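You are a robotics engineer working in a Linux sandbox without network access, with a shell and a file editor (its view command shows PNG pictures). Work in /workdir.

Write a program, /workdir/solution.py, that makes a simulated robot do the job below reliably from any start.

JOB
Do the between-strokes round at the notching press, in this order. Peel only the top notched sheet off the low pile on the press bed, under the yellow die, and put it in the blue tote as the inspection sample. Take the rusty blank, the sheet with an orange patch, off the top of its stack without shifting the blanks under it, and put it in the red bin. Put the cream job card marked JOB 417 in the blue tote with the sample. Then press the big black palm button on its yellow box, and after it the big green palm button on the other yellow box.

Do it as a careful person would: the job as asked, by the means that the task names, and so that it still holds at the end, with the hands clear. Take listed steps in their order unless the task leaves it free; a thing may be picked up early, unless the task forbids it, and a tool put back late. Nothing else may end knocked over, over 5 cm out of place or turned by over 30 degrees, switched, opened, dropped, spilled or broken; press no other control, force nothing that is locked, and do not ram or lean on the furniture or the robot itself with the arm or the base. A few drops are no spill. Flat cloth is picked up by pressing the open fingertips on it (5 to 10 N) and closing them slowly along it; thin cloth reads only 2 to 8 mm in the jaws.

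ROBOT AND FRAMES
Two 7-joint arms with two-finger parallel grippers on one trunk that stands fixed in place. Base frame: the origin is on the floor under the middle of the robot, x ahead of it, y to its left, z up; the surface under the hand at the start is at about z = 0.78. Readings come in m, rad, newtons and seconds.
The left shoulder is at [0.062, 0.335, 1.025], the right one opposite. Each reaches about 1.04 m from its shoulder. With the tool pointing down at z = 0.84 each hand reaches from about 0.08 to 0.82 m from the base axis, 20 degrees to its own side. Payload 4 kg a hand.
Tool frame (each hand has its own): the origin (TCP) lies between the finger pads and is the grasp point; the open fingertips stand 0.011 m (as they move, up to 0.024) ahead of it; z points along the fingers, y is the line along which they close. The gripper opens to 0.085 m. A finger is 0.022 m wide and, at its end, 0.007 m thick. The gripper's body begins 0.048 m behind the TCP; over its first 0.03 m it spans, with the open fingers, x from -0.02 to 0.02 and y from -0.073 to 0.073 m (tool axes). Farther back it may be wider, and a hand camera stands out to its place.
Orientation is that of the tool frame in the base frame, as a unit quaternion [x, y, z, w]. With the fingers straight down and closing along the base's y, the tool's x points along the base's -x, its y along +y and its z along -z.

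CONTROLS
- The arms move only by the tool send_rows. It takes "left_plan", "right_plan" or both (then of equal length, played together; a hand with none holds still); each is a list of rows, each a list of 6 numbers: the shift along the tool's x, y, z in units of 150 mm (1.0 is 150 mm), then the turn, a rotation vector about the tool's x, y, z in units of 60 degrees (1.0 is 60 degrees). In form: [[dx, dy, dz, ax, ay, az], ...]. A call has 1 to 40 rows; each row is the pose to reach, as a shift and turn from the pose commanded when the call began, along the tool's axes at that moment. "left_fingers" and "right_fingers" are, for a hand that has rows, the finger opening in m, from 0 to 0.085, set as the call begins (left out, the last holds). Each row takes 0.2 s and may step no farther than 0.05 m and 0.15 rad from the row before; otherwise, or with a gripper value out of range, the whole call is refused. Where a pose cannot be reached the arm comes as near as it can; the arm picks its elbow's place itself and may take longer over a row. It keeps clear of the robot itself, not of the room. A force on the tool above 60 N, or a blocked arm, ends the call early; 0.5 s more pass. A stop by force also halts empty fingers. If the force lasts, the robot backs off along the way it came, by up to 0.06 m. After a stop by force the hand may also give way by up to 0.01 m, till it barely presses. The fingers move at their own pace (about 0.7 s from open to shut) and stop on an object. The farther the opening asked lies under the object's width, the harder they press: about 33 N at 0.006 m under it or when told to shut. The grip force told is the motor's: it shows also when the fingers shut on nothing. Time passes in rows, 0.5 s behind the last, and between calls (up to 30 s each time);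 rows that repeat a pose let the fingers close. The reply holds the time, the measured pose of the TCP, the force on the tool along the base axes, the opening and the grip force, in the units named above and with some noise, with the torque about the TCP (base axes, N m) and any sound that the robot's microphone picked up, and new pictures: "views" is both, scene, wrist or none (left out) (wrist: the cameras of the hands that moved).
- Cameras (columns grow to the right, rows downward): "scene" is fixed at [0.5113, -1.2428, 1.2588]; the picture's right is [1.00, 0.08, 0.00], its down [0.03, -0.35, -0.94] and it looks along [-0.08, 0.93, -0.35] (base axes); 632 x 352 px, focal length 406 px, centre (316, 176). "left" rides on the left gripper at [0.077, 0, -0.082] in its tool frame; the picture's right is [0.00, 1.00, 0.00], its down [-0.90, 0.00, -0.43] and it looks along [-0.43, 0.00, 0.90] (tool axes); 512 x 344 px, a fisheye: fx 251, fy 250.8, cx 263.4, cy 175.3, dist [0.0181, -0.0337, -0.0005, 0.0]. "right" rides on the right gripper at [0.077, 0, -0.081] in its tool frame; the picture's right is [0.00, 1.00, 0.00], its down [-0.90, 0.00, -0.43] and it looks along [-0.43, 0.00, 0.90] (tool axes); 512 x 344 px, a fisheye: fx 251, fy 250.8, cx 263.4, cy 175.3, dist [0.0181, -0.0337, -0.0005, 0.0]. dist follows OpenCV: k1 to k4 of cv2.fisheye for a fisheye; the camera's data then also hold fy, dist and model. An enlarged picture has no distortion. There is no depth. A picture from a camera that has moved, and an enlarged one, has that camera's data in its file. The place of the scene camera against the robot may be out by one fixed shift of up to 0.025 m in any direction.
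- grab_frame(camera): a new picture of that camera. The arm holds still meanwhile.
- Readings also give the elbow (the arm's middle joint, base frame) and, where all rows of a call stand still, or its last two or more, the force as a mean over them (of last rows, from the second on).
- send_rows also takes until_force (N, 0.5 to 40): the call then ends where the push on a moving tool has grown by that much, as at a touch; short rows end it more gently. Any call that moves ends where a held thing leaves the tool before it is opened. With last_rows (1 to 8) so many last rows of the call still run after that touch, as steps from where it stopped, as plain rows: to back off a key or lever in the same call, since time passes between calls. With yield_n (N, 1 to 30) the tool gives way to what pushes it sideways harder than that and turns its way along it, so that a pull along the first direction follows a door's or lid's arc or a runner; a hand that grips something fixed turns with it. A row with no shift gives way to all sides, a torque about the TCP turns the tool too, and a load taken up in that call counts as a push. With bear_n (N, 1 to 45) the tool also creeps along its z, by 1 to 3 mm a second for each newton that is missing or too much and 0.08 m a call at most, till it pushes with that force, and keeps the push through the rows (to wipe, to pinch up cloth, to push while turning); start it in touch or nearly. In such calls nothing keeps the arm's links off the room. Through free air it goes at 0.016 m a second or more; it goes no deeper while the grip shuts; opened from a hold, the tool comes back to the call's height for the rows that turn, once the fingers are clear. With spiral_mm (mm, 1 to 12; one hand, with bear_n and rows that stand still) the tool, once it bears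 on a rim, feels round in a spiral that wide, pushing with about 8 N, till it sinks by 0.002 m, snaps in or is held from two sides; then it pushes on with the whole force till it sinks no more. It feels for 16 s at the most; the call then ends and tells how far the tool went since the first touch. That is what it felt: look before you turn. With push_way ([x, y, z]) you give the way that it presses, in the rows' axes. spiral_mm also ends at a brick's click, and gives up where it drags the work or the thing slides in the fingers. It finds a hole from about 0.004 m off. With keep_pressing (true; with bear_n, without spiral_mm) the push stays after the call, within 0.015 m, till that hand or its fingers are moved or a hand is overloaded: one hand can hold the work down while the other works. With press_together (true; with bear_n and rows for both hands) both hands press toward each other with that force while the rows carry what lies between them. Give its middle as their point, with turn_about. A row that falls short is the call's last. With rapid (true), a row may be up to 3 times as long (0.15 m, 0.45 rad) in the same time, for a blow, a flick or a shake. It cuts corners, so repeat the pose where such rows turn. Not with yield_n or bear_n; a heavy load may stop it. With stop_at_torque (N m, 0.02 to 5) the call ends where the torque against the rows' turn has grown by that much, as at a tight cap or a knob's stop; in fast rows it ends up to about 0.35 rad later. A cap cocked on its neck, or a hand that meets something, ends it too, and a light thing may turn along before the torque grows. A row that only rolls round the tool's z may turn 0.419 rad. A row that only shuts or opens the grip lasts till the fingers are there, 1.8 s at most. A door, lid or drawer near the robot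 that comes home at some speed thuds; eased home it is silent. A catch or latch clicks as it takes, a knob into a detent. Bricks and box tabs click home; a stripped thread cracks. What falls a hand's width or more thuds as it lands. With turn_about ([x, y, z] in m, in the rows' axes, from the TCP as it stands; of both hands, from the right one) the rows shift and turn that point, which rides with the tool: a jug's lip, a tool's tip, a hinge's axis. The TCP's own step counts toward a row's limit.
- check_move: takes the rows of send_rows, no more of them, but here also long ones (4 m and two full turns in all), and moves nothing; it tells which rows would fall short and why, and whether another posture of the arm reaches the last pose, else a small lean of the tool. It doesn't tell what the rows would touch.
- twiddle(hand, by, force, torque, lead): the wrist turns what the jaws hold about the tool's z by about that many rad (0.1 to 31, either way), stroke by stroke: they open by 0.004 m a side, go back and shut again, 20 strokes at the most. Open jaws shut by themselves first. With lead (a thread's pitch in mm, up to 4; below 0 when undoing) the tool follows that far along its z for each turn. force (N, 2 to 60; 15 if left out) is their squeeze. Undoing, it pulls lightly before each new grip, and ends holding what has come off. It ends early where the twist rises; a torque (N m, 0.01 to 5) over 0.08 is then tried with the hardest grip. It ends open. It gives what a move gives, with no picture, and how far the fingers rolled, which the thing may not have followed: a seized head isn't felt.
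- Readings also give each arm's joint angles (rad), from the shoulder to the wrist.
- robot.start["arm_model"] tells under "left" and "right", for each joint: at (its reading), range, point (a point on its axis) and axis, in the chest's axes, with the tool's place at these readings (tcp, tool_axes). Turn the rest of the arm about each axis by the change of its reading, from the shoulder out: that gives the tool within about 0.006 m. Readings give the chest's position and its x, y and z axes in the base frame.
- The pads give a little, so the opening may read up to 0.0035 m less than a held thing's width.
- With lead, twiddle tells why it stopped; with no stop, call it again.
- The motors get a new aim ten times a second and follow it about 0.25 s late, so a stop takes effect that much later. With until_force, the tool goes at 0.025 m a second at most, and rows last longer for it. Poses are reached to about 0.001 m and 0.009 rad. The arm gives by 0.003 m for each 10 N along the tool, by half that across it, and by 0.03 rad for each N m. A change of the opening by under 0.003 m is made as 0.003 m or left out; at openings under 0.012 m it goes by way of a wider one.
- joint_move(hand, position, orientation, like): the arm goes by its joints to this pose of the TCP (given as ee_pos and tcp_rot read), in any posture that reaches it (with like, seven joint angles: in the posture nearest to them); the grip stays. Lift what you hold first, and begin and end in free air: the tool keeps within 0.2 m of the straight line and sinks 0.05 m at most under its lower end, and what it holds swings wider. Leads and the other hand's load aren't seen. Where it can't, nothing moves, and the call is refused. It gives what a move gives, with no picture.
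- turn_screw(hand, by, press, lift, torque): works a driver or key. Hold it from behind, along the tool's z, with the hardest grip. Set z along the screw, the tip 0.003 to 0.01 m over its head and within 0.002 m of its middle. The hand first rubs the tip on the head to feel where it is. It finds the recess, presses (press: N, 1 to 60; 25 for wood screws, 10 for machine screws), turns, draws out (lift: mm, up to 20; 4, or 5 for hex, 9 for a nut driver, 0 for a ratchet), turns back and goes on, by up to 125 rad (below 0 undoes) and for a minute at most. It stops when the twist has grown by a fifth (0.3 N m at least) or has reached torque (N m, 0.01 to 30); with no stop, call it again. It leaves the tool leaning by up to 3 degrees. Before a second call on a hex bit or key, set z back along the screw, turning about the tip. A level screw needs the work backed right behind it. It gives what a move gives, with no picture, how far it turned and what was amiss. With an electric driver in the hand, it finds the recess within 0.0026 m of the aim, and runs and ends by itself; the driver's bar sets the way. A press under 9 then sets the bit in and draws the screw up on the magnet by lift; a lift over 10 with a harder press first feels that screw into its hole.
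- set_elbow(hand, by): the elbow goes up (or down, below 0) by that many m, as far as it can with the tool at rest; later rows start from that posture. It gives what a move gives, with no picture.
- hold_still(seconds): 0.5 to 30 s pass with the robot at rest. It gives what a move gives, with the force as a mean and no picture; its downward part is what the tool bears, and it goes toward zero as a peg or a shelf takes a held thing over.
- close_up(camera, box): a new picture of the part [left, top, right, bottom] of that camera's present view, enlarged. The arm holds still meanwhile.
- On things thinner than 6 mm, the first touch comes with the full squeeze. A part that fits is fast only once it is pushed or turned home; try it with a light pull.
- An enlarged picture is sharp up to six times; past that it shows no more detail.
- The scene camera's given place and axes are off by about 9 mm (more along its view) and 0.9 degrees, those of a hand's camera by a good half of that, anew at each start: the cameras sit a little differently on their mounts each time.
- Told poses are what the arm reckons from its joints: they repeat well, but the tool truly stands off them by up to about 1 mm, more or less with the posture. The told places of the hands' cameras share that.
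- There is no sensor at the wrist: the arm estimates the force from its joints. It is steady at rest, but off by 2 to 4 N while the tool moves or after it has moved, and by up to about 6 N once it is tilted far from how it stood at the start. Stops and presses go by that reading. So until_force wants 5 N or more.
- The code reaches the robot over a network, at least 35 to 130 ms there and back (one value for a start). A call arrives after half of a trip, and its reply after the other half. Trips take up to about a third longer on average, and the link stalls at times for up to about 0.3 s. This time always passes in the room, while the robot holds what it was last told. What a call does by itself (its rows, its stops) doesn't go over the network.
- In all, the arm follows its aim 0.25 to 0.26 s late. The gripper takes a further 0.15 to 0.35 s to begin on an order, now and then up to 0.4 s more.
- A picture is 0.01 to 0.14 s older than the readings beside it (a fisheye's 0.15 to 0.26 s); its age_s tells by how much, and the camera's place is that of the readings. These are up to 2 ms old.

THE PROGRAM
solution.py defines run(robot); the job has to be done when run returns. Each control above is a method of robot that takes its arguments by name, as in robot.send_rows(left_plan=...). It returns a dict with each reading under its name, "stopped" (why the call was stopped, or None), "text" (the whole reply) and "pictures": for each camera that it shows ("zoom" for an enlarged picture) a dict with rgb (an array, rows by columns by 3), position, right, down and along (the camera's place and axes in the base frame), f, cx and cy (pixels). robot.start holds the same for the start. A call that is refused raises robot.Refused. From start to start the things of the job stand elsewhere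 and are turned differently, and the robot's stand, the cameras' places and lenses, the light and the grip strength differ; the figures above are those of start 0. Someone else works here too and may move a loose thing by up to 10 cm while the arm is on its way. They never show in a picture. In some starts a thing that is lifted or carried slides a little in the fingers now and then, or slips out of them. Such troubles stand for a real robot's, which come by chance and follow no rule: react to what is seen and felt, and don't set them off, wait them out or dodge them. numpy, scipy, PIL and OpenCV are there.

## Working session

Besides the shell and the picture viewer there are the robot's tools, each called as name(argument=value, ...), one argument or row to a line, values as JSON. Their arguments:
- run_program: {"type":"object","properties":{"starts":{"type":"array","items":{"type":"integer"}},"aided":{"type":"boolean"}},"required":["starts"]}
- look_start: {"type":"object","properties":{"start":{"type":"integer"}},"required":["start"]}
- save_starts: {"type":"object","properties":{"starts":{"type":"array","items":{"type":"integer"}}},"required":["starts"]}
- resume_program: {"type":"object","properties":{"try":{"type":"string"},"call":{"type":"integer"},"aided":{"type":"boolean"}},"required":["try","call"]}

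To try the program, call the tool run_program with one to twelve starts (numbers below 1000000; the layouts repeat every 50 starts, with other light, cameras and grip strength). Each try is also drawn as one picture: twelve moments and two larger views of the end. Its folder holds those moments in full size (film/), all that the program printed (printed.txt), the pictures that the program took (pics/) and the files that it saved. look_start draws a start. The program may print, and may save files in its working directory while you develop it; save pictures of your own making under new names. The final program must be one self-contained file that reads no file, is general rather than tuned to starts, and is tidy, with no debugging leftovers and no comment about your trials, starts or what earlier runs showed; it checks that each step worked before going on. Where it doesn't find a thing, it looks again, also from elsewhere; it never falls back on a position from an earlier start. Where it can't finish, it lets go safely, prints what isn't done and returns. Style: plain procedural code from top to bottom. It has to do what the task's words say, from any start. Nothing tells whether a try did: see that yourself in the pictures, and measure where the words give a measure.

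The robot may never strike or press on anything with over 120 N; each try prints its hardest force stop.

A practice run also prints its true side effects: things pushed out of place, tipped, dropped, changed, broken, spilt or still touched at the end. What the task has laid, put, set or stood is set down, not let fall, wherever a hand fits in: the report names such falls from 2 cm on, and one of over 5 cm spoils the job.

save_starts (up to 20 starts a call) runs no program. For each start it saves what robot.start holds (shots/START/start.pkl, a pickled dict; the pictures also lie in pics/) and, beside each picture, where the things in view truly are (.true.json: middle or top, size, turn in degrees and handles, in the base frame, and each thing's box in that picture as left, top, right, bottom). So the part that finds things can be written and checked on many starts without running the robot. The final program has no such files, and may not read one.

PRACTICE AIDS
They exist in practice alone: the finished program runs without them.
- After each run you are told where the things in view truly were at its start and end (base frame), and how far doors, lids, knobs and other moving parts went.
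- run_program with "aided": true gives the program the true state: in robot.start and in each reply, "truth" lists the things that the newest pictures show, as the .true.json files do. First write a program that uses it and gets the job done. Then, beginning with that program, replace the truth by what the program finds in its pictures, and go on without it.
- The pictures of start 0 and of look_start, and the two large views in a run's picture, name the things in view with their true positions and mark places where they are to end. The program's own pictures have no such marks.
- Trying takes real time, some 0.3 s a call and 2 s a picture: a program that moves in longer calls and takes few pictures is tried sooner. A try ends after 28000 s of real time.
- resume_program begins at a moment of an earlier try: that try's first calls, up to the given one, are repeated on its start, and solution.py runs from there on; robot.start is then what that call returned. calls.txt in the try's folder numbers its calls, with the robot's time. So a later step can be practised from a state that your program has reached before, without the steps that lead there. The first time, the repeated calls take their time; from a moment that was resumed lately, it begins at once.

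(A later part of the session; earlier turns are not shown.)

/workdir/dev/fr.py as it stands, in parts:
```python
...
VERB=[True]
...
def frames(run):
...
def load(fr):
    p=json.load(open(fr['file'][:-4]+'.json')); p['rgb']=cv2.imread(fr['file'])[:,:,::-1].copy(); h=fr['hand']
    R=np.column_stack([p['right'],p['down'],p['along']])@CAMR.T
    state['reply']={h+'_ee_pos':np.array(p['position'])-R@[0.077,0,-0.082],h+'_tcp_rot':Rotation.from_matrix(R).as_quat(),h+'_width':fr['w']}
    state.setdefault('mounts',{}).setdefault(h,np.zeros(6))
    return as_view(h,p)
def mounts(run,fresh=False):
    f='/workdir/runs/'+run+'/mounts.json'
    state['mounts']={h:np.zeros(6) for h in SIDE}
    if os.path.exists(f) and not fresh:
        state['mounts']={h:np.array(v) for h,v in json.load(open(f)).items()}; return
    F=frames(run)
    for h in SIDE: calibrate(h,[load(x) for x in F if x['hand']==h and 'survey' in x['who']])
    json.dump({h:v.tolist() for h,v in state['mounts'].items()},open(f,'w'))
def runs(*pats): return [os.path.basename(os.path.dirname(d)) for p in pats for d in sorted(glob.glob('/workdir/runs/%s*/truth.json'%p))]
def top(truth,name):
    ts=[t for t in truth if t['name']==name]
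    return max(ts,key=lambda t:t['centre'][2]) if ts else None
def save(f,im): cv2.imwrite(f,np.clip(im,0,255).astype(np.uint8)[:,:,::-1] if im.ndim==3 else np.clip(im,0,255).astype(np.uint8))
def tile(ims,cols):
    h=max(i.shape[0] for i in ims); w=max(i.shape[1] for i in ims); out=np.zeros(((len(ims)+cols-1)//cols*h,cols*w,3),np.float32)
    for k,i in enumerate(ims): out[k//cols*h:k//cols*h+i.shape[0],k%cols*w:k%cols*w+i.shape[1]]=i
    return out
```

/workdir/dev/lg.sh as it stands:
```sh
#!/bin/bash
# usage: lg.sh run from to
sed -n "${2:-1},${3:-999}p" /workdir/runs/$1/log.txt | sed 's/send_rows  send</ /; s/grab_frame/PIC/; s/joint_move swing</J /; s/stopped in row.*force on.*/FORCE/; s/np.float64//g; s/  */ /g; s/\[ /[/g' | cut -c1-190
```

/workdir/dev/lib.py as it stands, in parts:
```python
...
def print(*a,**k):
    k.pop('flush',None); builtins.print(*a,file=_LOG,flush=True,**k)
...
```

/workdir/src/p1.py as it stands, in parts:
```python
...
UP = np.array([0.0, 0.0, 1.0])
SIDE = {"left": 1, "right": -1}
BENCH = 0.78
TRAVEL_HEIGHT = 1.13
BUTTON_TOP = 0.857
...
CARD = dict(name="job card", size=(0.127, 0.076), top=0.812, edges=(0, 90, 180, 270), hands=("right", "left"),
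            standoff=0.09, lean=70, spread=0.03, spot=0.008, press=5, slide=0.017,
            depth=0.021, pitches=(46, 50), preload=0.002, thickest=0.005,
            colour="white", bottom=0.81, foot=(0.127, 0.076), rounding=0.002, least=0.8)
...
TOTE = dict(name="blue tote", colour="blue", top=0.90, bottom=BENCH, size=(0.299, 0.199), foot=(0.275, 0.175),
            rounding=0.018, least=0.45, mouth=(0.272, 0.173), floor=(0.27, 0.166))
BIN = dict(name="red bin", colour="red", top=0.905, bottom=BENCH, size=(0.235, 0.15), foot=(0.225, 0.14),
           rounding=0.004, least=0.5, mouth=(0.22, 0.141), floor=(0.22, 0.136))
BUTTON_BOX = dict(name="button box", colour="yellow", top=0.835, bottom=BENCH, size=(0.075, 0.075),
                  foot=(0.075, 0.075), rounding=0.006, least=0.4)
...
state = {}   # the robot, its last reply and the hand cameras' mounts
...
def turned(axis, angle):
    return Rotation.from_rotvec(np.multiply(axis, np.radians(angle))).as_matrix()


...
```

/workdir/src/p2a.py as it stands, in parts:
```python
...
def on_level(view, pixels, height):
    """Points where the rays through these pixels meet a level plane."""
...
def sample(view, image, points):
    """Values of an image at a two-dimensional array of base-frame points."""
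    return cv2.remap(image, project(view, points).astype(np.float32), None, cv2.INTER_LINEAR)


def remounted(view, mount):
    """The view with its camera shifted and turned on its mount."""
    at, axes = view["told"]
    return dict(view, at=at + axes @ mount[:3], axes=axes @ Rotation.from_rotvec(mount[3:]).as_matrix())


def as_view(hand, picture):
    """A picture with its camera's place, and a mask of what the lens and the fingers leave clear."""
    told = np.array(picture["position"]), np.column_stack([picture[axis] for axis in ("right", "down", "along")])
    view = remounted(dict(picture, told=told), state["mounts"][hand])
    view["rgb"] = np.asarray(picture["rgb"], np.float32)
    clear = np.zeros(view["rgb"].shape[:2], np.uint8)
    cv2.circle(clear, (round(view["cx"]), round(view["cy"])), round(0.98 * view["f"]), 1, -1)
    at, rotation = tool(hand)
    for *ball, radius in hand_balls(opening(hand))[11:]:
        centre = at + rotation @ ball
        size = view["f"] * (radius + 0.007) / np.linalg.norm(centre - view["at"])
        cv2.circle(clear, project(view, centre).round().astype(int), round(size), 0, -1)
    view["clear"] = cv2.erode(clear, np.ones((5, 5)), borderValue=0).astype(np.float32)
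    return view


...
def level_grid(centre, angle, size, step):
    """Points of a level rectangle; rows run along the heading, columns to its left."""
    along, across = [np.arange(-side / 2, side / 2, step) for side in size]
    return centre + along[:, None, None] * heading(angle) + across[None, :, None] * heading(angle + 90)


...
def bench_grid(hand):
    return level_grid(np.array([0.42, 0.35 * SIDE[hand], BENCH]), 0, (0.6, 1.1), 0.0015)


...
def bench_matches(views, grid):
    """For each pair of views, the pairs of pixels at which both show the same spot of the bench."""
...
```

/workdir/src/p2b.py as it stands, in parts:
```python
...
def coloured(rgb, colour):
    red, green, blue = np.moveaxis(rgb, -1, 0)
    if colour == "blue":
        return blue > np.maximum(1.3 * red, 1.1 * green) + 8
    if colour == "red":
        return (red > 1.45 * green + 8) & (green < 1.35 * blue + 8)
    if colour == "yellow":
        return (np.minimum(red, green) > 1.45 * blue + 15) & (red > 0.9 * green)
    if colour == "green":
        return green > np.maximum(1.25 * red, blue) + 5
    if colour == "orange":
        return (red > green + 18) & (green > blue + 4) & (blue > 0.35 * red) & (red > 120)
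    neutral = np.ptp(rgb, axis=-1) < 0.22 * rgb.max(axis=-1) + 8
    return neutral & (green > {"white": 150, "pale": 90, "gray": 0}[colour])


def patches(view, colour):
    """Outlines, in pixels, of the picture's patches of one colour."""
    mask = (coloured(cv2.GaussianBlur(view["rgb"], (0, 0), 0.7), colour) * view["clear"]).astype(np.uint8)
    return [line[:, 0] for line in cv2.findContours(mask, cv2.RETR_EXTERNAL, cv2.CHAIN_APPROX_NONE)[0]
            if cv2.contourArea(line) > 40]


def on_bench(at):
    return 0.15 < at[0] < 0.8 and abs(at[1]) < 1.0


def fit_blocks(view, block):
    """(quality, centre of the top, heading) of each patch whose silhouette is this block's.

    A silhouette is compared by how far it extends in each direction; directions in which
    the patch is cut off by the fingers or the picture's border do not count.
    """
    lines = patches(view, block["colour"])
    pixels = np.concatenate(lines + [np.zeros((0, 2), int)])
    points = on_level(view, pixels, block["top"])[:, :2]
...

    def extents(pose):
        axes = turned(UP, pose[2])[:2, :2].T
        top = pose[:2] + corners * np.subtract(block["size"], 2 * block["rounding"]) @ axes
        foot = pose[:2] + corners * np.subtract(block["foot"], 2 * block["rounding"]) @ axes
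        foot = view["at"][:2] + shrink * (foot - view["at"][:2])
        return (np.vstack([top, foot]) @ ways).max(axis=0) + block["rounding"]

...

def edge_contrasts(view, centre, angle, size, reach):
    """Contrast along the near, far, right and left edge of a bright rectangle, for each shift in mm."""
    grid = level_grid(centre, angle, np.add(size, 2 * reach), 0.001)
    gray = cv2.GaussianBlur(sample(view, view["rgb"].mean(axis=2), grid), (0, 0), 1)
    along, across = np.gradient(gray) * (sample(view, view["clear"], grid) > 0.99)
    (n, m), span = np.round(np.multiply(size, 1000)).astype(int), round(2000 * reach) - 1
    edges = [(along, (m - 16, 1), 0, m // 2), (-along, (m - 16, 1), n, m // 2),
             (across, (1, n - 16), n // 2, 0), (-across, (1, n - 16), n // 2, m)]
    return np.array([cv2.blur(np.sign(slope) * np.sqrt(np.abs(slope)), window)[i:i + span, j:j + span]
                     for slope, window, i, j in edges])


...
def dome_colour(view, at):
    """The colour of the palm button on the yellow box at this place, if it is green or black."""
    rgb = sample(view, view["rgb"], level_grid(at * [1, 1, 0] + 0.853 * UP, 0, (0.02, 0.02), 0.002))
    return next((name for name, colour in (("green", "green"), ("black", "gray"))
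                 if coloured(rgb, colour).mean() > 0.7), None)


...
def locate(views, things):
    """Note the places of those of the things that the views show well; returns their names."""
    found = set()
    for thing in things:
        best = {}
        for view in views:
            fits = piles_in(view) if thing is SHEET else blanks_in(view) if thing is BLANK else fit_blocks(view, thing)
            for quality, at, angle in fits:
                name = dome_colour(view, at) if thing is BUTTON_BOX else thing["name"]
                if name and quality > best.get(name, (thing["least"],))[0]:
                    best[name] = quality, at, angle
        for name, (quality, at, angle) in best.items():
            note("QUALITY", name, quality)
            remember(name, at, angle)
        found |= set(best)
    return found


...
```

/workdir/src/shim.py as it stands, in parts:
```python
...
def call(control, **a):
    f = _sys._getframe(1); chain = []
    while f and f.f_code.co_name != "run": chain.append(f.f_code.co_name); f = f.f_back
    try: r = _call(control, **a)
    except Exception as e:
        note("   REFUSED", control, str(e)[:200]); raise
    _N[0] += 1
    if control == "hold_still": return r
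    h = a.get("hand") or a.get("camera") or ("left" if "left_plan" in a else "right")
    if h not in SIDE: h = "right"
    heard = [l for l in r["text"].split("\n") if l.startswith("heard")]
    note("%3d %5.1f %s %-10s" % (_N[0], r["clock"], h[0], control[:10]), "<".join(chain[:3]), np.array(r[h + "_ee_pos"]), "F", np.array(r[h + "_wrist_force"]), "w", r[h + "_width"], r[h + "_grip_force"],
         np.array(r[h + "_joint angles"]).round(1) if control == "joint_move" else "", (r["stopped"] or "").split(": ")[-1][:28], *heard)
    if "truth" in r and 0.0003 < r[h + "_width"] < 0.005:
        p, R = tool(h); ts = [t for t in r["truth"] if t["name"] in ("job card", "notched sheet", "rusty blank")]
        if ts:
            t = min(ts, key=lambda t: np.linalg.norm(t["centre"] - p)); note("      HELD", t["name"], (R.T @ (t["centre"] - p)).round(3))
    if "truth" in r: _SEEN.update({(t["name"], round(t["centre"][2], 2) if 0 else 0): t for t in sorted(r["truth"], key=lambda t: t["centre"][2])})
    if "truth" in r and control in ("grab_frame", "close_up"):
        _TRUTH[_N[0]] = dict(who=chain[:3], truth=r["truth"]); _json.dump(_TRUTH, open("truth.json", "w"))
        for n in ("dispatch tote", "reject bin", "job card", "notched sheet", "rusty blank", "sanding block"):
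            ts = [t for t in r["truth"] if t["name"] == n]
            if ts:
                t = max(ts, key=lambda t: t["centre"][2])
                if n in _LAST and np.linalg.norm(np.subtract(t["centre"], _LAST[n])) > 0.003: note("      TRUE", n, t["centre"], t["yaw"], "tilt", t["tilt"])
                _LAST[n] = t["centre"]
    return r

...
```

run_program(
  starts=[161,188,191],
  aided=true,
)

```text
start 161: the program ran to its end; ended at 412 s after 206 calls; force stops 0; side effects: none; picture: runs/034_start161/film.png
truly, at the start (base frame, m): notched sheet middle [0.819, -0.203, 0.787], turned -77.0 degrees; dispatch tote middle [0.362, -0.599, 0.84], turned -3.0 degrees; rusty blank middle [0.702, 0.234, 0.88], turned -90.0 degrees; reject bin middle [0.288, -0.057, 0.842], turned 15.0 degrees; job card middle [0.3, -0.309, 0.811], turned -90.0 degrees; black palm button middle [0.535, -0.02, 0.849], slid to -0.0 (shut 0.0, open 0.006); green palm button middle [0.535, -0.4, 0.849], slid to -0.0 (shut 0.0, open 0.006); counter reset button middle [0.515, 0.155, 0.852], slid to -0.0 (shut 0.0, open 0.005); mode selector middle [0.53, 0.25, 0.854], turned to 0.0 degrees (shut 0.0, open 60.0); sanding block middle [0.3, -0.309, 0.795], turned -90.0 degrees; stop button middle [0.52, 0.315, 0.852], slid to -0.0 (shut 0.0, open 0.005); steel blank middle [0.702, 0.234, 0.879], turned -91.0 degrees; steel blank middle [0.701, 0.235, 0.875], turned -92.0 degrees
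truly, at the end (base frame, m): notched sheet middle [0.362, -0.618, 0.784], turned 178.0 degrees; dispatch tote middle [0.362, -0.599, 0.84], turned -3.0 degrees; rusty blank middle [0.289, -0.056, 0.784], turned -77.0 degrees; reject bin middle [0.289, -0.057, 0.843], turned 15.0 degrees; job card middle [0.359, -0.643, 0.786], turned -2.0 degrees; black palm button middle [0.535, -0.02, 0.849], slid to -0.0 (shut 0.0, open 0.006); green palm button middle [0.535, -0.4, 0.849], slid to -0.0 (shut 0.0, open 0.006); big spanner middle [0.255, 0.674, 0.785], turned -88.0 degrees; marker pen middle [0.35, 0.65, 0.789], turned -82.0 degrees; sanding block middle [0.31, -0.309, 0.795], turned -91.0 degrees
truly, parts that move: black palm button slides from 0 (shut) to 6 (open) mm: -0 at the start, -0 to 6 on the way, -0 at the end; green palm button slides from 0 (shut) to 6 (open) mm: -0 at the start, -0 to -0 on the way, -0 at the end; counter reset button slides from 0 (shut) to 5 (open) mm: -0 at the start, -0 to -0 on the way, -0 at the end; mode selector turns from 0 (shut) to 60 (open) degrees: 0 at the start, 0 to 0 on the way, 0 at the end; stop button slides from 0 (shut) to 5 (open) mm: -0 at the start, -0 to -0 on the way, -0 at the end; start button slides from 0 (shut) to 5 (open) mm: -0 at the start, -0 to -0 on the way, -0 at the end; emergency stop knob slides from 0 (shut) to 8 (open) mm: 0 at the start, 0 to 0 on the way, 0 at the end; shank nut turns from 0 (shut) to 360 (open) degrees: 0 at the start, 0 to 0 on the way, 0 at the end
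the green palm button did not click

start 188: the program ran to its end; ended at 212 s after 93 calls; force stops 0; side effects: none; picture: runs/034_start188/film.png
truly, at the start (base frame, m): notched sheet middle [0.819, -0.103, 0.787], turned -77.0 degrees; dispatch tote middle [0.367, -0.309, 0.84], turned 71.0 degrees; rusty blank middle [0.702, 0.334, 0.88], turned -90.0 degrees; reject bin middle [0.285, 0.346, 0.842], turned 178.0 degrees; job card middle [0.3, 0.076, 0.811], turned -90.0 degrees; black palm button middle [0.535, 0.08, 0.849], slid to -0.0 (shut 0.0, open 0.006); green palm button middle [0.535, -0.3, 0.849], slid to -0.0 (shut 0.0, open 0.006); counter reset button middle [0.515, 0.255, 0.852], slid to -0.0 (shut 0.0, open 0.005); sanding block middle [0.3, 0.076, 0.795], turned -90.0 degrees; mode selector middle [0.53, 0.35, 0.854], turned to 0.0 degrees (shut 0.0, open 60.0)
truly, at the end (base frame, m): notched sheet middle [0.819, -0.103, 0.787], turned -77.0 degrees; dispatch tote middle [0.367, -0.309, 0.84], turned 71.0 degrees; rusty blank middle [0.702, 0.334, 0.88], turned -90.0 degrees; reject bin middle [0.285, 0.346, 0.842], turned 178.0 degrees; job card middle [0.3, 0.076, 0.811], turned -90.0 degrees; black palm button middle [0.535, 0.08, 0.849], slid to -0.0 (shut 0.0, open 0.006); green palm button middle [0.535, -0.3, 0.849], slid to -0.0 (shut 0.0, open 0.006); big spanner middle [0.255, 0.774, 0.785], turned -88.0 degrees; marker pen middle [0.35, 0.75, 0.789], turned -82.0 degrees; emergency stop knob middle [0.535, 0.53, 0.869], slid to 0.0 (shut 0.0, open 0.008)
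truly, parts that move: black palm button slides from 0 (shut) to 6 (open) mm: -0 at the start, -0 to -0 on the way, -0 at the end; green palm button slides from 0 (shut) to 6 (open) mm: -0 at the start, -0 to -0 on the way, -0 at the end; counter reset button slides from 0 (shut) to 5 (open) mm: -0 at the start, -0 to -0 on the way, -0 at the end; mode selector turns from 0 (shut) to 60 (open) degrees: 0 at the start, 0 to 0 on the way, 0 at the end; stop button slides from 0 (shut) to 5 (open) mm: -0 at the start, -0 to -0 on the way, -0 at the end; start button slides from 0 (shut) to 5 (open) mm: -0 at the start, -0 to -0 on the way, -0 at the end; emergency stop knob slides from 0 (shut) to 8 (open) mm: 0 at the start, 0 to 0 on the way, 0 at the end; mains isolator turns from 0 (shut) to 90 (open) degrees: 90 at the start, 90 to 90 on the way, 90 at the end
the blue tote was not found

start 191: the program ran to its end; ended at 88 s after 46 calls; force stops 0; side effects: none; picture: runs/034_start191/film.png
truly, at the start (base frame, m): notched sheet middle [0.819, -0.103, 0.787], turned -77.0 degrees; dispatch tote middle [0.461, -0.138, 0.84], turned 180.0 degrees; rusty blank middle [0.702, 0.334, 0.88], turned -90.0 degrees; reject bin middle [0.353, 0.472, 0.842], turned 90.0 degrees; job card middle [0.3, 0.054, 0.811], turned -90.0 degrees; black palm button middle [0.535, 0.08, 0.849], slid to -0.0 (shut 0.0, open 0.006); green palm button middle [0.535, -0.3, 0.849], slid to -0.0 (shut 0.0, open 0.006); counter reset button middle [0.515, 0.255, 0.852], slid to -0.0 (shut 0.0, open 0.005); mode selector middle [0.53, 0.35, 0.854], turned to 0.0 degrees (shut 0.0, open 60.0); stop button middle [0.52, 0.415, 0.852], slid to -0.0 (shut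 0.0, open 0.005); start button middle [0.52, 0.465, 0.852], slid to -0.0 (shut 0.0, open 0.005); mains isolator middle [0.43, -0.78, 0.863], turned to 90.0 degrees (shut 0.0, open 90.0); sanding block middle [0.3, 0.054, 0.795], turned -90.0 degrees; emergency stop knob middle [0.535, 0.53, 0.869], slid to 0.0 (shut 0.0, open 0.008); steel blank middle [0.702, 0.334, 0.879], turned -91.0 degrees; steel blank middle [0.702, 0.334, 0.879], turned -91.0 degrees
truly, at the end (base frame, m): notched sheet middle [0.819, -0.103, 0.787], turned -77.0 degrees; dispatch tote middle [0.461, -0.138, 0.84], turned 180.0 degrees; rusty blank middle [0.702, 0.334, 0.88], turned -90.0 degrees; reject bin middle [0.353, 0.472, 0.842], turned 90.0 degrees; job card middle [0.3, 0.054, 0.811], turned -90.0 degrees; black palm button middle [0.535, 0.08, 0.849], slid to -0.0 (shut 0.0, open 0.006); green palm button middle [0.535, -0.3, 0.849], slid to -0.0 (shut 0.0, open 0.006); mains isolator middle [0.43, -0.78, 0.863], turned to 90.0 degrees (shut 0.0, open 90.0); big spanner middle [0.255, 0.774, 0.785], turned -88.0 degrees; marker pen middle [0.35, 0.75, 0.789], turned -82.0 degrees; emergency stop knob middle [0.535, 0.53, 0.869], slid to 0.0 (shut 0.0, open 0.008)
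truly, parts that move: black palm button slides from 0 (shut) to 6 (open) mm: -0 at the start, -0 to -0 on the way, -0 at the end; green palm button slides from 0 (shut) to 6 (open) mm: -0 at the start, -0 to -0 on the way, -0 at the end; counter reset button slides from 0 (shut) to 5 (open) mm: -0 at the start, -0 to -0 on the way, -0 at the end; mode selector turns from 0 (shut) to 60 (open) degrees: 0 at the start, 0 to 0 on the way, 0 at the end; stop button slides from 0 (shut) to 5 (open) mm: -0 at the start, -0 to -0 on the way, -0 at the end; start button slides from 0 (shut) to 5 (open) mm: -0 at the start, -0 to -0 on the way, -0 at the end; mains isolator turns from 0 (shut) to 90 (open) degrees: 90 at the start, 90 to 90 on the way, 90 at the end; emergency stop knob slides from 0 (shut) to 8 (open) mm: 0 at the start, 0 to 0 on the way, 0 at the end
there is no room to take the notched sheet
```

```bash
cd /workdir; cat > dev/pe.sh <<'E'
#!/bin/bash
# perception lines of a run
grep -E "^(MOUNT|QUALITY|EDGES|IN BOX|GRIP|PUT|FAILED|TROUBLE)|ERR|REFUSED|TRUE" /workdir/runs/$1/log.txt | sed 's/np.float64//g; s/\(\.[0-9][0-9][0-9]\)[0-9]*/\1/g; s/  */ /g; s/\[ /[/g' | awk '/^(QUALITY|EDGES)/{printf "%s", $0; next} {print}' | sed "s/QUALITY/Q/g; s/ERR [a-z ]*/ERR /; s/'//g" | cut -c1-170
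E
chmod +x dev/pe.sh; dev/pe.sh 034_start161; for s in 188 191; do echo; dev/pe.sh 034_start$s; done; dev/lg.sh 034_start161 | tail -75 | head -48
```

```text
MOUNT left [2.977 2.102 -15.159] [-0.310 -0.090 -0.420] 1652 3172
MOUNT right [-2.258 -2.344 -2.603] [-0.259 0.851 -0.286] 1584 2959
Q black 0.779 ERR [2.1 -2.1] 0.0
Q green 0.820 ERR [1.6 -1.7] 0.0
Q blue tote 0.589 ERR [2.6 -3.2] 0.9
Q red bin 0.558 ERR [1. -1.3] 0.3
Q job card 0.970 ERR [-0.3 -2.4] -0.4
Q rusty blank 0.678 ERR [1.9 -1.5] 0.0
Q notched sheet 0.463 ERR [-15.5 0.7] -7.0
GRIP {angle: 6, length: 0.12, width: 0.185, depth: 0.031, pitch: 45, roll: 1, skew: 0, offset: 0.0, hand: right} 2.803
EDGES [1.059 3.256 1.734 0.354 ] ERR [0.8 -1.7] 0.0
 TRUE notched sheet [0.775, -0.214, 0.787] -78.0 tilt 0
EDGES [5.910 -0.579 3.670 1.973] ERR [-0.7 -1.3] 1.0
PUT 1 62 True [2.05, 2.24, 2.9, 3.1, 3.6, 3.93, 4.13, 4.51]
 REFUSED joint_move it found no way there; nothing moved
 REFUSED joint_move it found no way there; nothing moved
 REFUSED joint_move it found no way there; nothing moved
 TRUE notched sheet [0.366, -0.632, 1.118] 178.0 tilt 80
Q blue tote 0.530 ERR [-0.7 -2.7] 0.7
 TRUE notched sheet [0.361, -0.633, 0.987] 178.0 tilt 80
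 TRUE notched sheet [0.362, -0.618, 0.784] 178.0 tilt 0
IN BOX 1.097
GRIP {angle: 0, length: 0.12, width: 0.185, depth: 0.031, pitch: 41, roll: -1, skew: 0, offset: -0.027, hand: left} 3.928
EDGES [1.484 5.543 5.121 5.183] ERR [2.7 -1.5] 0.0
 TRUE rusty blank [0.666, 0.233, 0.88] -90.0 tilt 0
EDGES [6.052 0.396 5.758 4.023] ERR [0.3 -1. ] 0.0
PUT 3 66 True [2.43, 2.62, 3.19, 3.4, 3.97, 4.19, 4.44, 5.31]
 TRUE rusty blank [0.303, -0.053, 1.119] -75.0 tilt 80
Q red bin 0.669 ERR [0.1 -1.8] -0.6
 TRUE rusty blank [0.301, -0.052, 0.995] -75.0 tilt 81
 TRUE rusty blank [0.289, -0.056, 0.784] -77.0 tilt 0
IN BOX 1.003
GRIP {angle: (179.579), length: 0.076, width: 0.127, depth: 0.021, pitch: 46, roll: 1, skew: 0, offset: 0.0, hand: right} 7.048
EDGES [6.524 6.365 6.084 6.586] ERR [0.5 -1.3] 0.6
 TRUE job card [0.309, -0.309, 0.811] -90.0 tilt 0
EDGES [5.876 6.612 6.440 6.058] ERR [-0.1 -1.5] -0.4
 TRUE job card [0.318, -0.31, 0.811] -90.0 tilt 0
EDGES [6.669 3.914 6.369 6.235] ERR [0.6 -0.9] -0.4
PUT 1 62 True [1.94, 2.42, 2.57, 2.59, 2.61, 2.79, 2.95, 3.09, 3.25, 3.28, 3.71, 3.72, 3.85, 4.01, 4.31, 4.39]
 TRUE job card [0.359, -0.636, 1.13] -2.0 tilt 80
Q blue tote 0.494 ERR [-0. -3.] 0.6
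 TRUE job card [0.36, -0.636, 0.966] -2.0 tilt 80
 TRUE sanding block [0.31, -0.309, 0.795] -91.0 tilt 0
 TRUE job card [0.359, -0.643, 0.786] -2.0 tilt 0
IN BOX 0.947
Q black 0.887 ERR [1.5 -2.5] 0.0
 TRUE notched sheet [0.818, -0.2, 0.786] -78.0 tilt 0
Q black 0.908 ERR [1.4 -382.3] 0.0
 TRUE notched sheet [0.362, -0.618, 0.784] 178.0 tilt 0
Q green 0.599 ERR [-0.8 -1.6] 0.0
 TRUE notched sheet [0.818, -0.2, 0.786] -78.0 tilt 0
Q black 0.893 ERR [1.7 -382.6] 0.0
 TRUE notched sheet [0.362, -0.618, 0.784] 178.0 tilt 0
Q green 0.563 ERR [-0.2 -1.8] 0.0
 TRUE notched sheet [0.818, -0.2, 0.786] -78.0 tilt 0
Q black 0.429 ERR [-0.1 2.6] 0.0
 TRUE notched sheet [0.362, -0.618, 0.784] 178.0 tilt 0
Q green 0.623 ERR [-0.2 -2.1] 0.0
FAILED the green palm button did not click

MOUNT left [1.183 3.859 -3.81 ] [-0.248 -0.043 0.146] 1419 2224
MOUNT right [-2.957 3.759 -11.759] [-0.008 0.378 -0.145] 955 1699
Q black 0.707 ERR [1. -0.3] 0.0
Q green 0.588 ERR [-0. -0.7] 0.0
FAILED the blue tote was not found

MOUNT left [0.409 -2.667 -0.774 ] [-0.164 0.038 -0.158] 1518 2963
MOUNT right [0.877 -3.500 2.35 ] [0.148 -0.010 -0.178] 2020 3510
Q black 0.642 ERR [0.2 0.8] 0.0
Q green 0.480 ERR [-0.9 2.3] 0.0
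Q blue tote 0.643 ERR [-1.7 0.7] -0.5
Q red bin 0.826 ERR [-2.6 4.8] -0.6
Q job card 0.951 ERR [-0.8 -0.2] 0.4
Q rusty blank 0.656 ERR [-0.6 0.6] 0.0
Q notched sheet 0.504 ERR [-15.6 -0.4] -5.0
FAILED there is no room to take the notched sheet
154 339.0 r joint_move joints_to<travel<hover [0.3602 -0.6297 1.1703] F [1.8 0.3 2.4] w 0.0026 16.7 [-0.7 0.2 -0.1 1.3 0.2 1.6 0.6] 
 HELD job card [-0.001 -0.001 0.042]
156 340.1 r PIC look<hover<transfer [0.3602 -0.6297 1.1703] F [1.8 0.3 2.3] w 0.0026 16.2 
 HELD job card [-0.001 -0.001 0.041]
 TRUE job card [0.359, -0.636, 1.13] -2.0 tilt 80
QUALITY blue tote 0.4941751503786821
 ERR blue tote [-0. -3.] 0.6
157 342.2 r move<hover [0.361 -0.6292 1.0067] F [-0.7 0.5 3. ] w 0.0026 16.2 
 HELD job card [-0.001 -0. 0.041]
159 343.3 r PIC look<hover<transfer [0.3611 -0.6293 1.0069] F [-0.6 0.5 3. ] w 0.0026 16.6 
 HELD job card [-0.001 -0.001 0.041]
 TRUE job card [0.36, -0.636, 0.966] -2.0 tilt 80
 TRUE sanding block [0.31, -0.309, 0.795] -91.0 tilt 0
160 346.3 r move<set_down [0.3617 -0.64 0.8756] F [1.4 0.5 1.7] w 0.0026 16.5 
 HELD job card [-0.001 -0. 0.041]
161 347.3 r move<set_down [0.3593 -0.6412 0.8767] F [2. 0.7 1.4] w 0.0026 16.4 
 HELD job card [-0.001 0. 0.042]
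162 350.7 r touch<set_down [0.3598 -0.6405 0.8539] F [3.5 0.3 2.7] w 0.0026 16.1 the force on the tool change
 HELD job card [-0.001 0. 0.042]
163 352.5 r set_down<transfer [0.3599 -0.6405 0.854 ] F [3.5 0.4 2.6] w 0.016 0.0 
164 355.3 r move<set_down [0.3611 -0.624 0.9858] F [1.9 -0.1 0.9] w 0.016 0.1 
165 357.2 r move<set_down [0.361 -0.6288 1.1693] F [1. 0.2 -0.1] w 0.016 0.1 
167 358.4 r PIC look<transfer [0.3611 -0.6289 1.1693] F [0.9 0.4 -0.1] w 0.016 0.1 
 TRUE job card [0.359, -0.643, 0.786] -2.0 tilt 0
IN BOX 0.9473684210526316
168 363.3 r joint_move joints_to<travel<press_button [0.517 -0.0221 1.1298] F [1.1 1.8 3.4] w 0.016 0.0 [0.5 0.3 -0.2 1.4 0.1 1.1 -0.6] 
169 364.9 r move<press_button [0.5174 -0.023 1.0014] F [2.8 -1.5 3.7] w 0.0851 0.1 
171 366.0 r PIC look<press_button [0.5175 -0.0232 1.0014] F [2.7 -1. 4.4] w 0.0851 0.1 
QUALITY black 0.8872248133498916
 ERR black [1.5 -2.5] 0.0
172 368.8 r move<push_home [0.5363 -0.0225 0.8872] F [1.6 -0.6 3.2] w 0.0 17.6 
173 369.8 r push_home<press_button [0.536 -0.0223 0.8803] F [1.5 -0.8 5.8] w 0.0 12.0 
174 370.8 r push_home<press_button [0.536 -0.0222 0.8781] F [1.3 -2. 6.8] w 0.0 11.5 
175 371.8 r push_home<press_button [0.536 -0.0223 0.8763] F [0.7 -2.1 9.3] w 0.0 11.4 heard: click
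176 372.8 r push_home<press_button [0.536 -0.0223 0.875 ] F [-0.3 -2.2 12.2] w 0.0 12.1 
177 373.8 r push_home<press_button [0.536 -0.0223 0.875 ] F [-1.8 -3.4 17.2] w 0.0 12.0 
178 375.1 r push_home<press_button [0.5358 -0.0214 0.9113] F [0.8 0.2 1.3] w 0.0 18.1 
179 377.3 r move<rise [0.5352 -0.0218 1.1301] F [2.2 -0.6 2.9] w 0.0 18.0 
180 380.6 r joint_move joints_to<travel<press_button [0.5161 -0.402 1.1303] F [1. -0.5 2.7] w 0.0 17.8 [-0.1 0.1 0. 1.6 -0. 1.1 0.2] 
181 382.2 r move<press_button [0.517 -0.4015 1.0011] F [-1.1 0.6 2.4] w 0.0851 0.1 
183 383.3 r PIC look<press_button [0.5172 -0.4013 1.0014] F [-1.1 0.7 2.4] w 0.0851 0.1 
 TRUE notched sheet [0.818, -0.2, 0.786] -78.0 tilt 0
QUALITY black 0.9087765731328292
 ERR black [1.4 -382.3] 0.0
184 385.5 r move<rise [0.5171 -0.4015 1.1301] F [3.7 -1.3 1.6] w 0.0851 0.0 
185 388.1 r joint_move joints_to<travel<look_from [0.4699 -0.2205 1.1701] F [1.9 -0.9 3.4] w 0.0851 0.0 [0.3 -0.1 -0. 1.6 0.2 1.1 -0.4] 
187 389.2 r PIC look<look_from<search [0.47 -0.2205 1.1701] F [1.9 -0.8 3.4] w 0.0851 0.1 
 TRUE notched sheet [0.362, -0.618, 0.784] 178.0 tilt 0
```

```bash
cd /workdir; cat > /tmp/g.py <<'E'
exec(open('/workdir/dev/fr.py').read())
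VERB[0]=False
for r in runs('034'):
    mounts(r); F=frames(r)
    for h in SIDE:
        V=[load(f) for f in F if f['hand']==h][:8]
        for k,v in enumerate(V): v['k']=k
        M=bench_matches(V,bench_grid(h))
        def mod(v,x):
            w=remounted(v,x[:6]); 
            if len(x)>6: w.update(f=v['f']*(1+x[6]),fy=v['fy']*(1+x[6]),cx=v['cx']+x[7]*250,cy=v['cy']+x[8]*250,dist=list(np.array(v['dist'])+[x[9],0,0,0]))
            return w
        def gaps(x,sp=False):
            ap=[(on_level(mod(a,x),p,BENCH)-on_level(mod(b,x),q,BENCH))[:,:2] for a,p,b,q in M]
            return ap if sp else np.concatenate(ap).ravel()
        for n in (6,10):
            x0=np.r_[state['mounts'][h],np.zeros(n-6)]
            fit=least_squares(gaps,x0,loss='cauchy',f_scale=0.0007,x_scale=0.005,ftol=1e-5)
            d=np.hypot(*fit.fun.reshape(-1,2).T)
            print(r[-3:],h,1000*fit.x[:3],np.degrees(fit.x[3:6]),fit.x[6:],'median %.2f'%(1000*np.median(d)),(d<0.001).sum(),len(d))
            if n==6 and r[-3:]=='161': print('     ',' '.join('%d%d:(%.1f %.1f|%.1f)'%(m[0]['k'],m[2]['k'],*(1000*np.median(a,0)),1000*np.median(np.hypot(*(a-np.median(a,0)).T))) for m,a in zip(M,gaps(fit.x,True)) if len(a)>30))
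E
python3 /tmp/g.py
```

```text
161 left [  3.      2.157 -15.177] [-0.306 -0.093 -0.425] [] median 0.95 1549 2969
      01:(-0.5 -0.1|1.2) 03:(0.3 -1.6|0.8) 05:(0.1 -0.2|1.2) 12:(0.3 -1.0|0.7) 13:(0.4 -0.8|1.1) 14:(0.3 -0.0|1.9) 15:(0.5 0.4|0.8) 23:(0.0 0.0|0.7) 24:(0.3 0.1|1.0) 25:(0.0 0.1|0.8) 26:(0.3 -0.1|0.8) 27:(-0.2 -0.3|0.6) 34:(0.3 0.3|0.6) 35:(-0.0 0.5|0.9) 36:(0.3 -0.0|0.8) 37:(-0.1 -0.1|0.8) 45:(-0.2 0.2|0.8) 46:(0.2 -0.0|0.9) 47:(-0.3 -0.2|0.8) 56:(0.3 -0.6|1.2) 57:(-0.2 -0.4|0.9) 67:(-0.4 -0.0|0.7)
161 left [  2.875   2.015 -13.605] [-0.289 -0.35  -0.427] [-0.004 -0.005 -0.001  0.001] median 0.92 1626 2969
161 right [-2.259 -2.363 -2.603] [-0.262  0.852 -0.291] [] median 0.95 1590 2989
      01:(-0.1 -0.8|0.9) 02:(-0.7 -0.4|0.9) 03:(-0.2 -0.2|1.1) 04:(-0.4 -0.1|1.1) 05:(-0.1 -0.2|0.9) 06:(-0.2 -0.5|1.0) 07:(-0.2 -0.7|1.0) 12:(-0.3 0.7|0.6) 13:(0.1 -0.1|0.5) 14:(-0.4 -0.1|0.7) 15:(-0.4 -0.2|0.7) 16:(-0.2 -0.2|0.6) 17:(-0.3 0.0|0.7) 23:(0.3 -0.5|1.2) 24:(0.0 -0.4|1.3) 25:(0.2 0.2|1.2) 26:(-0.1 -0.5|0.6) 27:(0.3 -0.6|0.6) 34:(-0.3 0.1|0.4) 35:(-0.1 0.2|1.0) 36:(-0.4 0.0|0.8) 37:(-0.1 -0.2|0.9) 45:(0.1 0.1|0.8) 46:(0.1 -0.1|1.0) 47:(0.5 -0.2|1.1) 56:(0.2 -0.1|0.8) 57:(0.0 -0.1|0.9) 67:(0.1 0.1|0.7)
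161 right [-2.323 -2.539 -0.713] [-0.17   1.019 -0.284] [-0.004  0.003 -0.002 -0.001] median 0.91 1673 2989
188 left [ 1.215  3.899 -3.873] [-0.246 -0.047  0.149] [] median 0.77 1372 2135
188 left [ 1.048  3.707 -2.158] [-0.393 -0.364  0.137] [-0.004 -0.006  0.002 -0.001] median 0.73 1445 2135
188 right [ -3.049   3.745 -11.748] [-0.01   0.386 -0.126] [] median 0.86 903 1584
188 right [ -3.046   4.029 -13.331] [-0.613  0.447 -0.165] [ 0.004  0.001  0.011 -0.003] median 0.81 957 1584
191 left [ 0.417 -2.693 -0.766] [-0.167  0.037 -0.155] [] median 0.97 1576 3044
191 left [ 0.572 -2.759 -0.273] [-0.125  0.557 -0.166] [-0.001  0.009 -0.001 -0.002] median 0.96 1580 3044
191 right [ 0.902 -3.498  2.333] [ 0.149 -0.015 -0.172] [] median 0.87 2125 3725
191 right [ 0.871 -3.439  1.611] [ 0.129  0.072 -0.169] [0.001 0.001 0.    0.002] median 0.85 2155 3725
```

```bash
cd /workdir; cat > /tmp/a.py <<'E'
exec(open('/workdir/dev/fr.py').read())
VERB[0]=False
ims=[]
for r,ks in (('034_start188',(9,13)),('034_start161',(10,15)),('025_start142',(1,8)),('025_start127',(1,9))):
    mounts(r); F=frames(r); T=[t for f in F[:10] for t in f['truth']]; t=top(T,'dispatch tote')
    for k in ks:
        v=load(F[k]); st=0.001
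        g=level_grid(np.array(t['centre'][:2]+[0.90]),t['yaw']+90,(0.27,0.37),st)
        im=sample(v,v['rgb'],g); m=sample(v,(coloured(cv2.GaussianBlur(v['rgb'],(0,0),.7),'blue')*v['clear']).astype(np.float32),g)>0.5
        cs=cv2.findContours(m.astype(np.uint8),cv2.RETR_LIST,cv2.CHAIN_APPROX_NONE)[0]; cv2.drawContours(im,cs,-1,(255,255,0),1)
        cv2.rectangle(im,(35,35),(335,235),(255,0,0),1)
        cv2.putText(im,str(['%.2f'%q[0] for q in fit_blocks(v,TOTE)]),(3,14),0,0.5,(255,255,255),1); ims.append(im)
save('/tmp/m.png',tile(ims,4))
E
python3 /tmp/a.py
```

```text
(no output)
```

View /tmp/m.png

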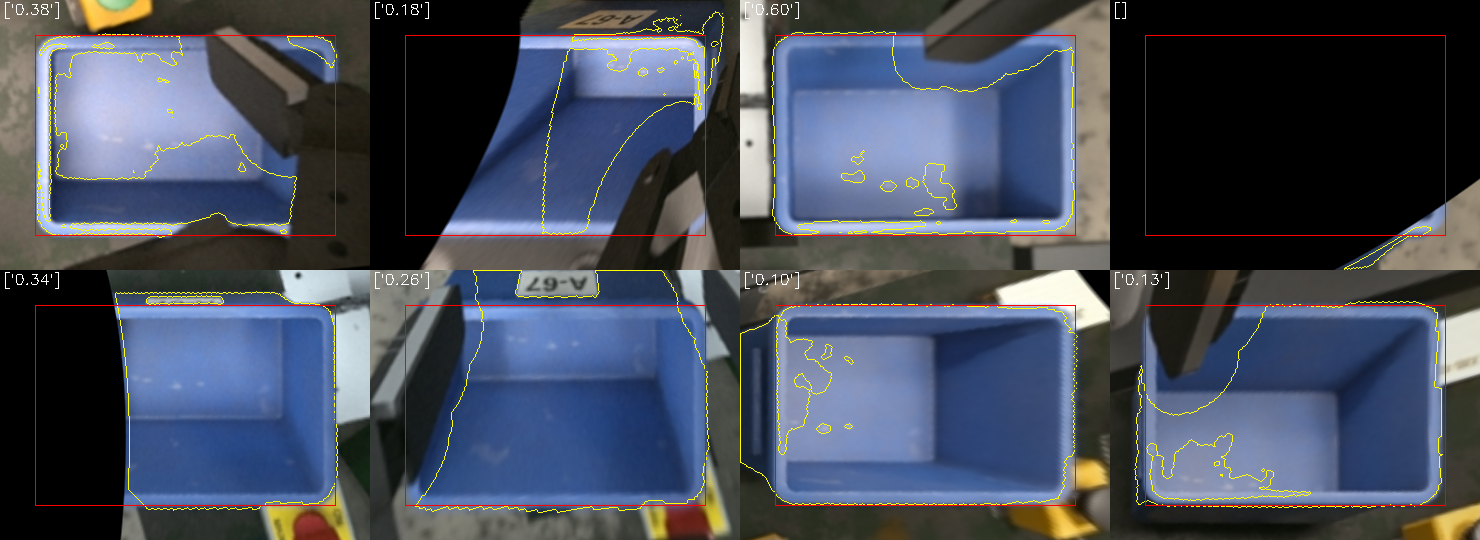

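```bash
cd /workdir; python3 - <<'E'
s=open('/workdir/src/p2a.py').read()
s=s.replace('''    view["rgb"] = np.asarray(picture["rgb"], np.float32)
''','''    view["rgb"] = white_balanced(np.asarray(picture["rgb"], np.float32))
''')
s=s.replace('''def as_view(''','''def white_balanced(rgb):
    """The picture without its colour cast, judged by its grayish pixels."""
    grayish = rgb[(np.ptp(rgb, axis=2) < 0.3 * rgb.max(axis=2)) & (rgb.min(axis=2) > 30) & (rgb.max(axis=2) < 245)]
    return rgb / np.median(grayish / grayish.mean(axis=1, keepdims=True), axis=0) if len(grayish) else rgb


def as_view(''')
s=s.replace("(radius + 0.007)","(radius + 0.005)")
open('/workdir/src/p2a.py','w').write(s)
s=open('/workdir/src/p2b.py').read()
s=s.replace("return blue > np.maximum(1.3 * red, 1.1 * green) + 8","return blue > np.maximum(1.17 * red, 1.1 * green) + 6")
s=s.replace("return green > np.maximum(1.25 * red, blue) + 5","return green > np.maximum(1.1 * red, blue) + 5")
a=s.index('def fit_blocks'); b=s.index('def edge_contrasts')
s=s[:a]+'''def extents(view, block, pose):
    """How far the block's top, and its whole silhouette, reach in each direction on the level of its top."""
    corners = np.array([[1, 1], [1, -1], [-1, -1], [-1, 1]]) / 2
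    axes = turned(UP, pose[2])[:2, :2].T
    top, foot = [pose[:2] + corners * np.subtract(block[part], 2 * block["rounding"]) @ axes for part in ("size", "foot")]
    eye = view["at"]
    foot = eye[:2] + (foot - eye[:2]) * (eye[2] - block["top"]) / (eye[2] - block["bottom"])
    return [(points @ DIRECTIONS).max(axis=0) + block["rounding"] for points in (top, np.vstack([top, foot]))]


def fit_block(view, block, pose, points, true_edge, own):
    """(quality, centre of the top, heading) of the block whose silhouette fits the outline points.

    Silhouettes are compared by how far they reach in each direction. Directions in which the
    outline is cut off by the fingers or the picture's border do not count, shaded sides only half.
    """
    for margin in (0.02, 0.008, 0):
        if not own.any():
            return 0, None, None
        reach = points[own] @ DIRECTIONS
        seen, counts = reach.max(axis=0), true_edge[own][reach.argmax(axis=0)]
        fit = least_squares(lambda trial: (np.clip(seen, *extents(view, block, trial)) - seen) * counts, pose,
                            loss="cauchy", f_scale=0.003, x_scale=[0.01, 0.01, 5], max_nfev=20)
        pose = fit.x
        top, whole = extents(view, block, pose)
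        own = (points @ DIRECTIONS - whole).max(axis=1) < margin
    merit = np.where(whole - top < 0.005, 2, 1.5) * np.exp(-(fit.fun / 0.005) ** 2) - 1
    return np.mean(counts * merit), np.r_[pose[:2], block["top"]], pose[2]


def blocks_in(view, block):
    """The best fit of the block to each patch of its colour that is about its size and on the bench."""
    lines = patches(view, block["colour"])
    pixels = np.concatenate(lines + [np.zeros((0, 2), int)])
    patch = np.repeat(np.arange(len(lines)), [len(line) for line in lines])
    points = on_level(view, pixels, block["top"])[:, :2]
    true_edge = cv2.erode(view["clear"], np.ones((5, 5)))[pixels[:, 1], pixels[:, 0]] > 0
    fits = []
    for i in range(len(lines)):
        centre, sides, angle = cv2.minAreaRect(points[patch == i].astype(np.float32))
        if 0.15 < centre[0] < 0.75 and abs(centre[1]) < 1 and 0.3 < np.prod(sides) / np.prod(block["size"]) < 3:
            fits.append(max((fit_block(view, block, np.array([*centre, angle + turn]), points, true_edge, patch == i)
                             for turn in (0, 45, 90, 135)), key=lambda fit: fit[0]))
    return [fit for fit in fits if fit[0] > 0]


'''+s[b:]
a=s.index('def on_bench'); b=s.index('def extents')
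s=s[:a]+s[b:]
s=s.replace("fit_blocks(view, thing)","blocks_in(view, thing)")
open('/workdir/src/p2b.py','w').write(s)
s=open('/workdir/src/p1.py').read()
s=s.replace('''BENCH = 0.78
''','''DIRECTIONS = np.array([np.cos(np.arange(72) * np.pi / 36), np.sin(np.arange(72) * np.pi / 36)])
BENCH = 0.78
''')
open('/workdir/src/p1.py','w').write(s)
E
cat > /tmp/b.py <<'E'
exec(open('/workdir/dev/fr.py').read())
VERB[0]=False
BL={'dispatch tote':TOTE,'reject bin':BIN,'job card':CARD,'palm':BUTTON_BOX}
name=sys.argv[1]; t0=time.time(); n=0; who=sys.argv[2].split(',')
for r in runs(*sys.argv[3:]):
    mounts(r); F=frames(r); T=[t for f in F[:12] for t in f['truth']]
    ts=[top(T,n_) for n_ in ([name] if name!='palm' else ['black palm button','green palm button'])]
    out=[]; bad=[]
    for f in F:
        if not set(who)&set(f['who']): continue
        v=load(f); n+=1
        for q,at,a in blocks_in(v,BL[name]):
            t=min(ts,key=lambda t:np.linalg.norm(at[:2]-t['centre'][:2])); e=1000*(at-t['centre'])[:2]
            ya=t.get('yaw',0)+(90 if name=='reject bin' else 0); m=90 if name=='palm' else 180; ea=(a-ya+m/2)%m-m/2
            d=dome_colour(v,at) if name=='palm' else ''
            if d is None: d='?'
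            ok=np.hypot(*e)<6 and (abs(ea)<3 or name=='palm') and (d=='' or d=='?' or d in t['name'])
            (out if ok else bad).append((q,'%.2f%s(%.0f %.0f %.0f)'%(q,d[:1],*e,ea)))
    print(r[-3:],' '.join(o[1] for o in sorted(out)[::-1][:5]),' BAD',' '.join(o[1] for o in sorted(bad)[::-1][:2]))
print((time.time()-t0)/n)
E
sed -i "s/chain\[:3\], truth/chain[:4], truth/" src/shim.py
for n in "dispatch tote" "reject bin" ; do python3 /tmp/b.py "$n" survey,look_from 025 034; done
```

```text
102 0.72(-2 0 0) 0.69(2 -2 1) 0.61(1 -2 1) 0.55(-0 -1 1) 0.47(0 -3 1)  BAD 0.33(-42 106 -83) 0.32(4 -5 1)
108 0.82(1 -3 1) 0.78(0 -4 0) 0.49(2 -3 0) 0.48(0 -2 1)  BAD 0.43(-1 -7 1)
111 0.79(3 -2 1) 0.58(3 -1 0) 0.38(3 -5 -1)  BAD 0.62(2 -6 1)
116 0.76(-1 1 1) 0.64(-1 0 0) 0.55(-0 1 0) 0.50(-1 -1 0)  BAD 0.53(-6 6 -2) 0.31(-40 42 88)
124 0.79(1 -2 1) 0.77(-2 1 0) 0.61(-0 0 0) 0.51(1 -1 1) 0.39(0 -2 1)  BAD 0.31(0 -7 -1) 0.29(-34 106 -78)
127 0.75(-2 -2 -0) 0.60(-3 0 -0) 0.54(-2 -0 1) 0.49(-1 -2 -0) 0.48(-1 -2 0)  BAD 0.32(-6 4 -5) 0.28(42 6 22)
128 0.74(0 -2 1) 0.56(2 -4 -2) 0.44(-1 -2 1) 0.33(-1 -1 -1)  BAD 0.19(-20 42 -4) 0.18(-284 1690 -40)
133 0.68(1 2 -1) 0.60(1 5 0) 0.60(0 2 -0) 0.49(2 1 -1) 0.28(-4 3 -1)  BAD 0.63(-4 8 -1) 0.31(-53 91 -80)
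138 0.80(2 -0 0) 0.76(-2 4 -0) 0.75(1 1 0) 0.69(-1 2 -0) 0.51(-0 0 0)  BAD 0.33(5 -7 2) 0.31(-24 96 -78)
141 0.83(1 1 -0) 0.66(2 -2 0) 0.60(1 -0 0) 0.47(-2 2 -1)  BAD 0.57(4 -7 -1) 0.49(3 -7 0)
142 0.63(1 -0 1) 0.47(-3 0 2) 0.43(0 2 0) 0.33(1 5 -2)  BAD 
149 0.77(-3 0 0) 0.73(-1 -2 0) 0.70(-3 -1 -0) 0.48(-1 -2 0) 0.46(3 0 1)  BAD 0.58(5 -8 -0) 0.28(-6 12 3)
161 0.83(2 -2 0) 0.64(2 -1 0)  BAD 0.63(1 -9 -0) 0.39(3 -6 -1)
188 0.89(-0 -1 0) 0.87(-1 -0 0) 0.75(-3 2 -1) 0.71(-3 2 -1) 0.68(-1 -1 0)  BAD 0.22(-38 81 -43) 0.19(-38 93 -54)
191 0.67(-2 5 0) 0.64(-0 -1 0) 0.49(5 -3 -2) 0.46(-2 -0 -1) 0.39(-2 -4 1)  BAD 0.52(3 7 -0) 0.40(0 -7 1)
0.08881873511225799
102 0.99(0 -1 -0) 0.71(-0 -2 0) 0.70(0 -1 -0) 0.58(-4 -4 1) 0.54(-0 -1 0)  BAD 0.37(8 -54 2) 0.28(8 -3 -7)
108 0.80(1 -3 -0) 0.56(1 -3 -0) 0.49(1 -3 0) 0.41(2 -4 -1) 0.30(-1 -5 -2)  BAD 0.50(11 1 -7) 0.21(21 -7 -5)
111 0.55(-1 2 0) 0.49(-0 -4 -1) 0.48(-2 1 -0) 0.36(-1 -1 -0) 0.32(0 -4 -1)  BAD 0.18(18 8 -13) 0.17(16 11 -10)
116 0.90(-2 -0 0) 0.89(-1 -0 0) 0.81(-1 1 0) 0.63(-0 -0 0) 0.51(-1 4 0)  BAD 0.32(-26 -93 -88)
124 0.77(-0 -3 -0) 0.72(2 -2 0) 0.72(1 -0 1) 0.52(0 -0 -0) 0.49(-1 -2 1)  BAD 0.34(5 -42 6) 0.23(-19 -8 12)
127 0.91(-0 -2 0) 0.76(0 -1 0) 0.72(0 -2 0) 0.40(1 1 0)  BAD 0.28(-40 -71 69) 0.24(-11 -4 6)
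128 0.95(1 -1 1) 0.79(-2 -3 0) 0.65(1 -4 2) 0.51(-3 -2 0) 0.49(-2 -4 2)  BAD 0.51(2 -4 3) 0.32(-8 1 1)
133 0.75(-0 1 -0) 0.74(1 2 -1) 0.57(-0 0 0) 0.40(-1 -0 1)  BAD 0.33(52 17 -89) 0.25(54 -18 -51)
138 0.93(2 1 0) 0.93(1 1 0) 0.84(2 4 0) 0.78(2 -0 0) 0.30(-3 -2 2)  BAD 0.23(-19 -8 12) 0.15(-24 -116 89)
141 0.74(1 -1 0) 0.67(-0 -0 -0) 0.51(3 -1 1) 0.45(0 0 -0) 0.14(0 -1 -0)  BAD 0.35(-26 -50 -49) 0.22(-0 -62 -65)
142 0.84(2 0 -1) 0.72(-1 -1 -1) 0.58(-1 -1 0) 0.55(-1 -1 -1) 0.49(-0 -0 -0)  BAD 0.29(-2 9 -3) 0.17(13 20 16)
149 0.96(-2 0 0) 0.93(-1 -0 0) 0.74(-3 -1 -0) 0.54(-1 -0 -0) 0.33(-0 -4 1)  BAD 0.24(15 -108 87) 0.18(-25 -67 40)
161 0.57(1 -1 -1) 0.55(-0 -1 -0) 0.54(-0 -2 1) 0.37(1 -1 -0) 0.37(1 -1 -0)  BAD 0.33(10 -2 7) 0.30(6 -3 3)
188 0.80(-1 -1 0) 0.67(1 -0 0) 0.59(1 -1 1) 0.58(1 -1 -0) 0.56(-0 -2 -0)  BAD 0.48(-18 10 9) 0.40(4 -7 3)
191 0.84(0 0 0) 0.70(-2 4 -1) 0.55(1 0 0) 0.40(0 -1 1)  BAD 0.26(-21 -41 -45) 0.26(24 -102 -84)
0.07635728648451508
```

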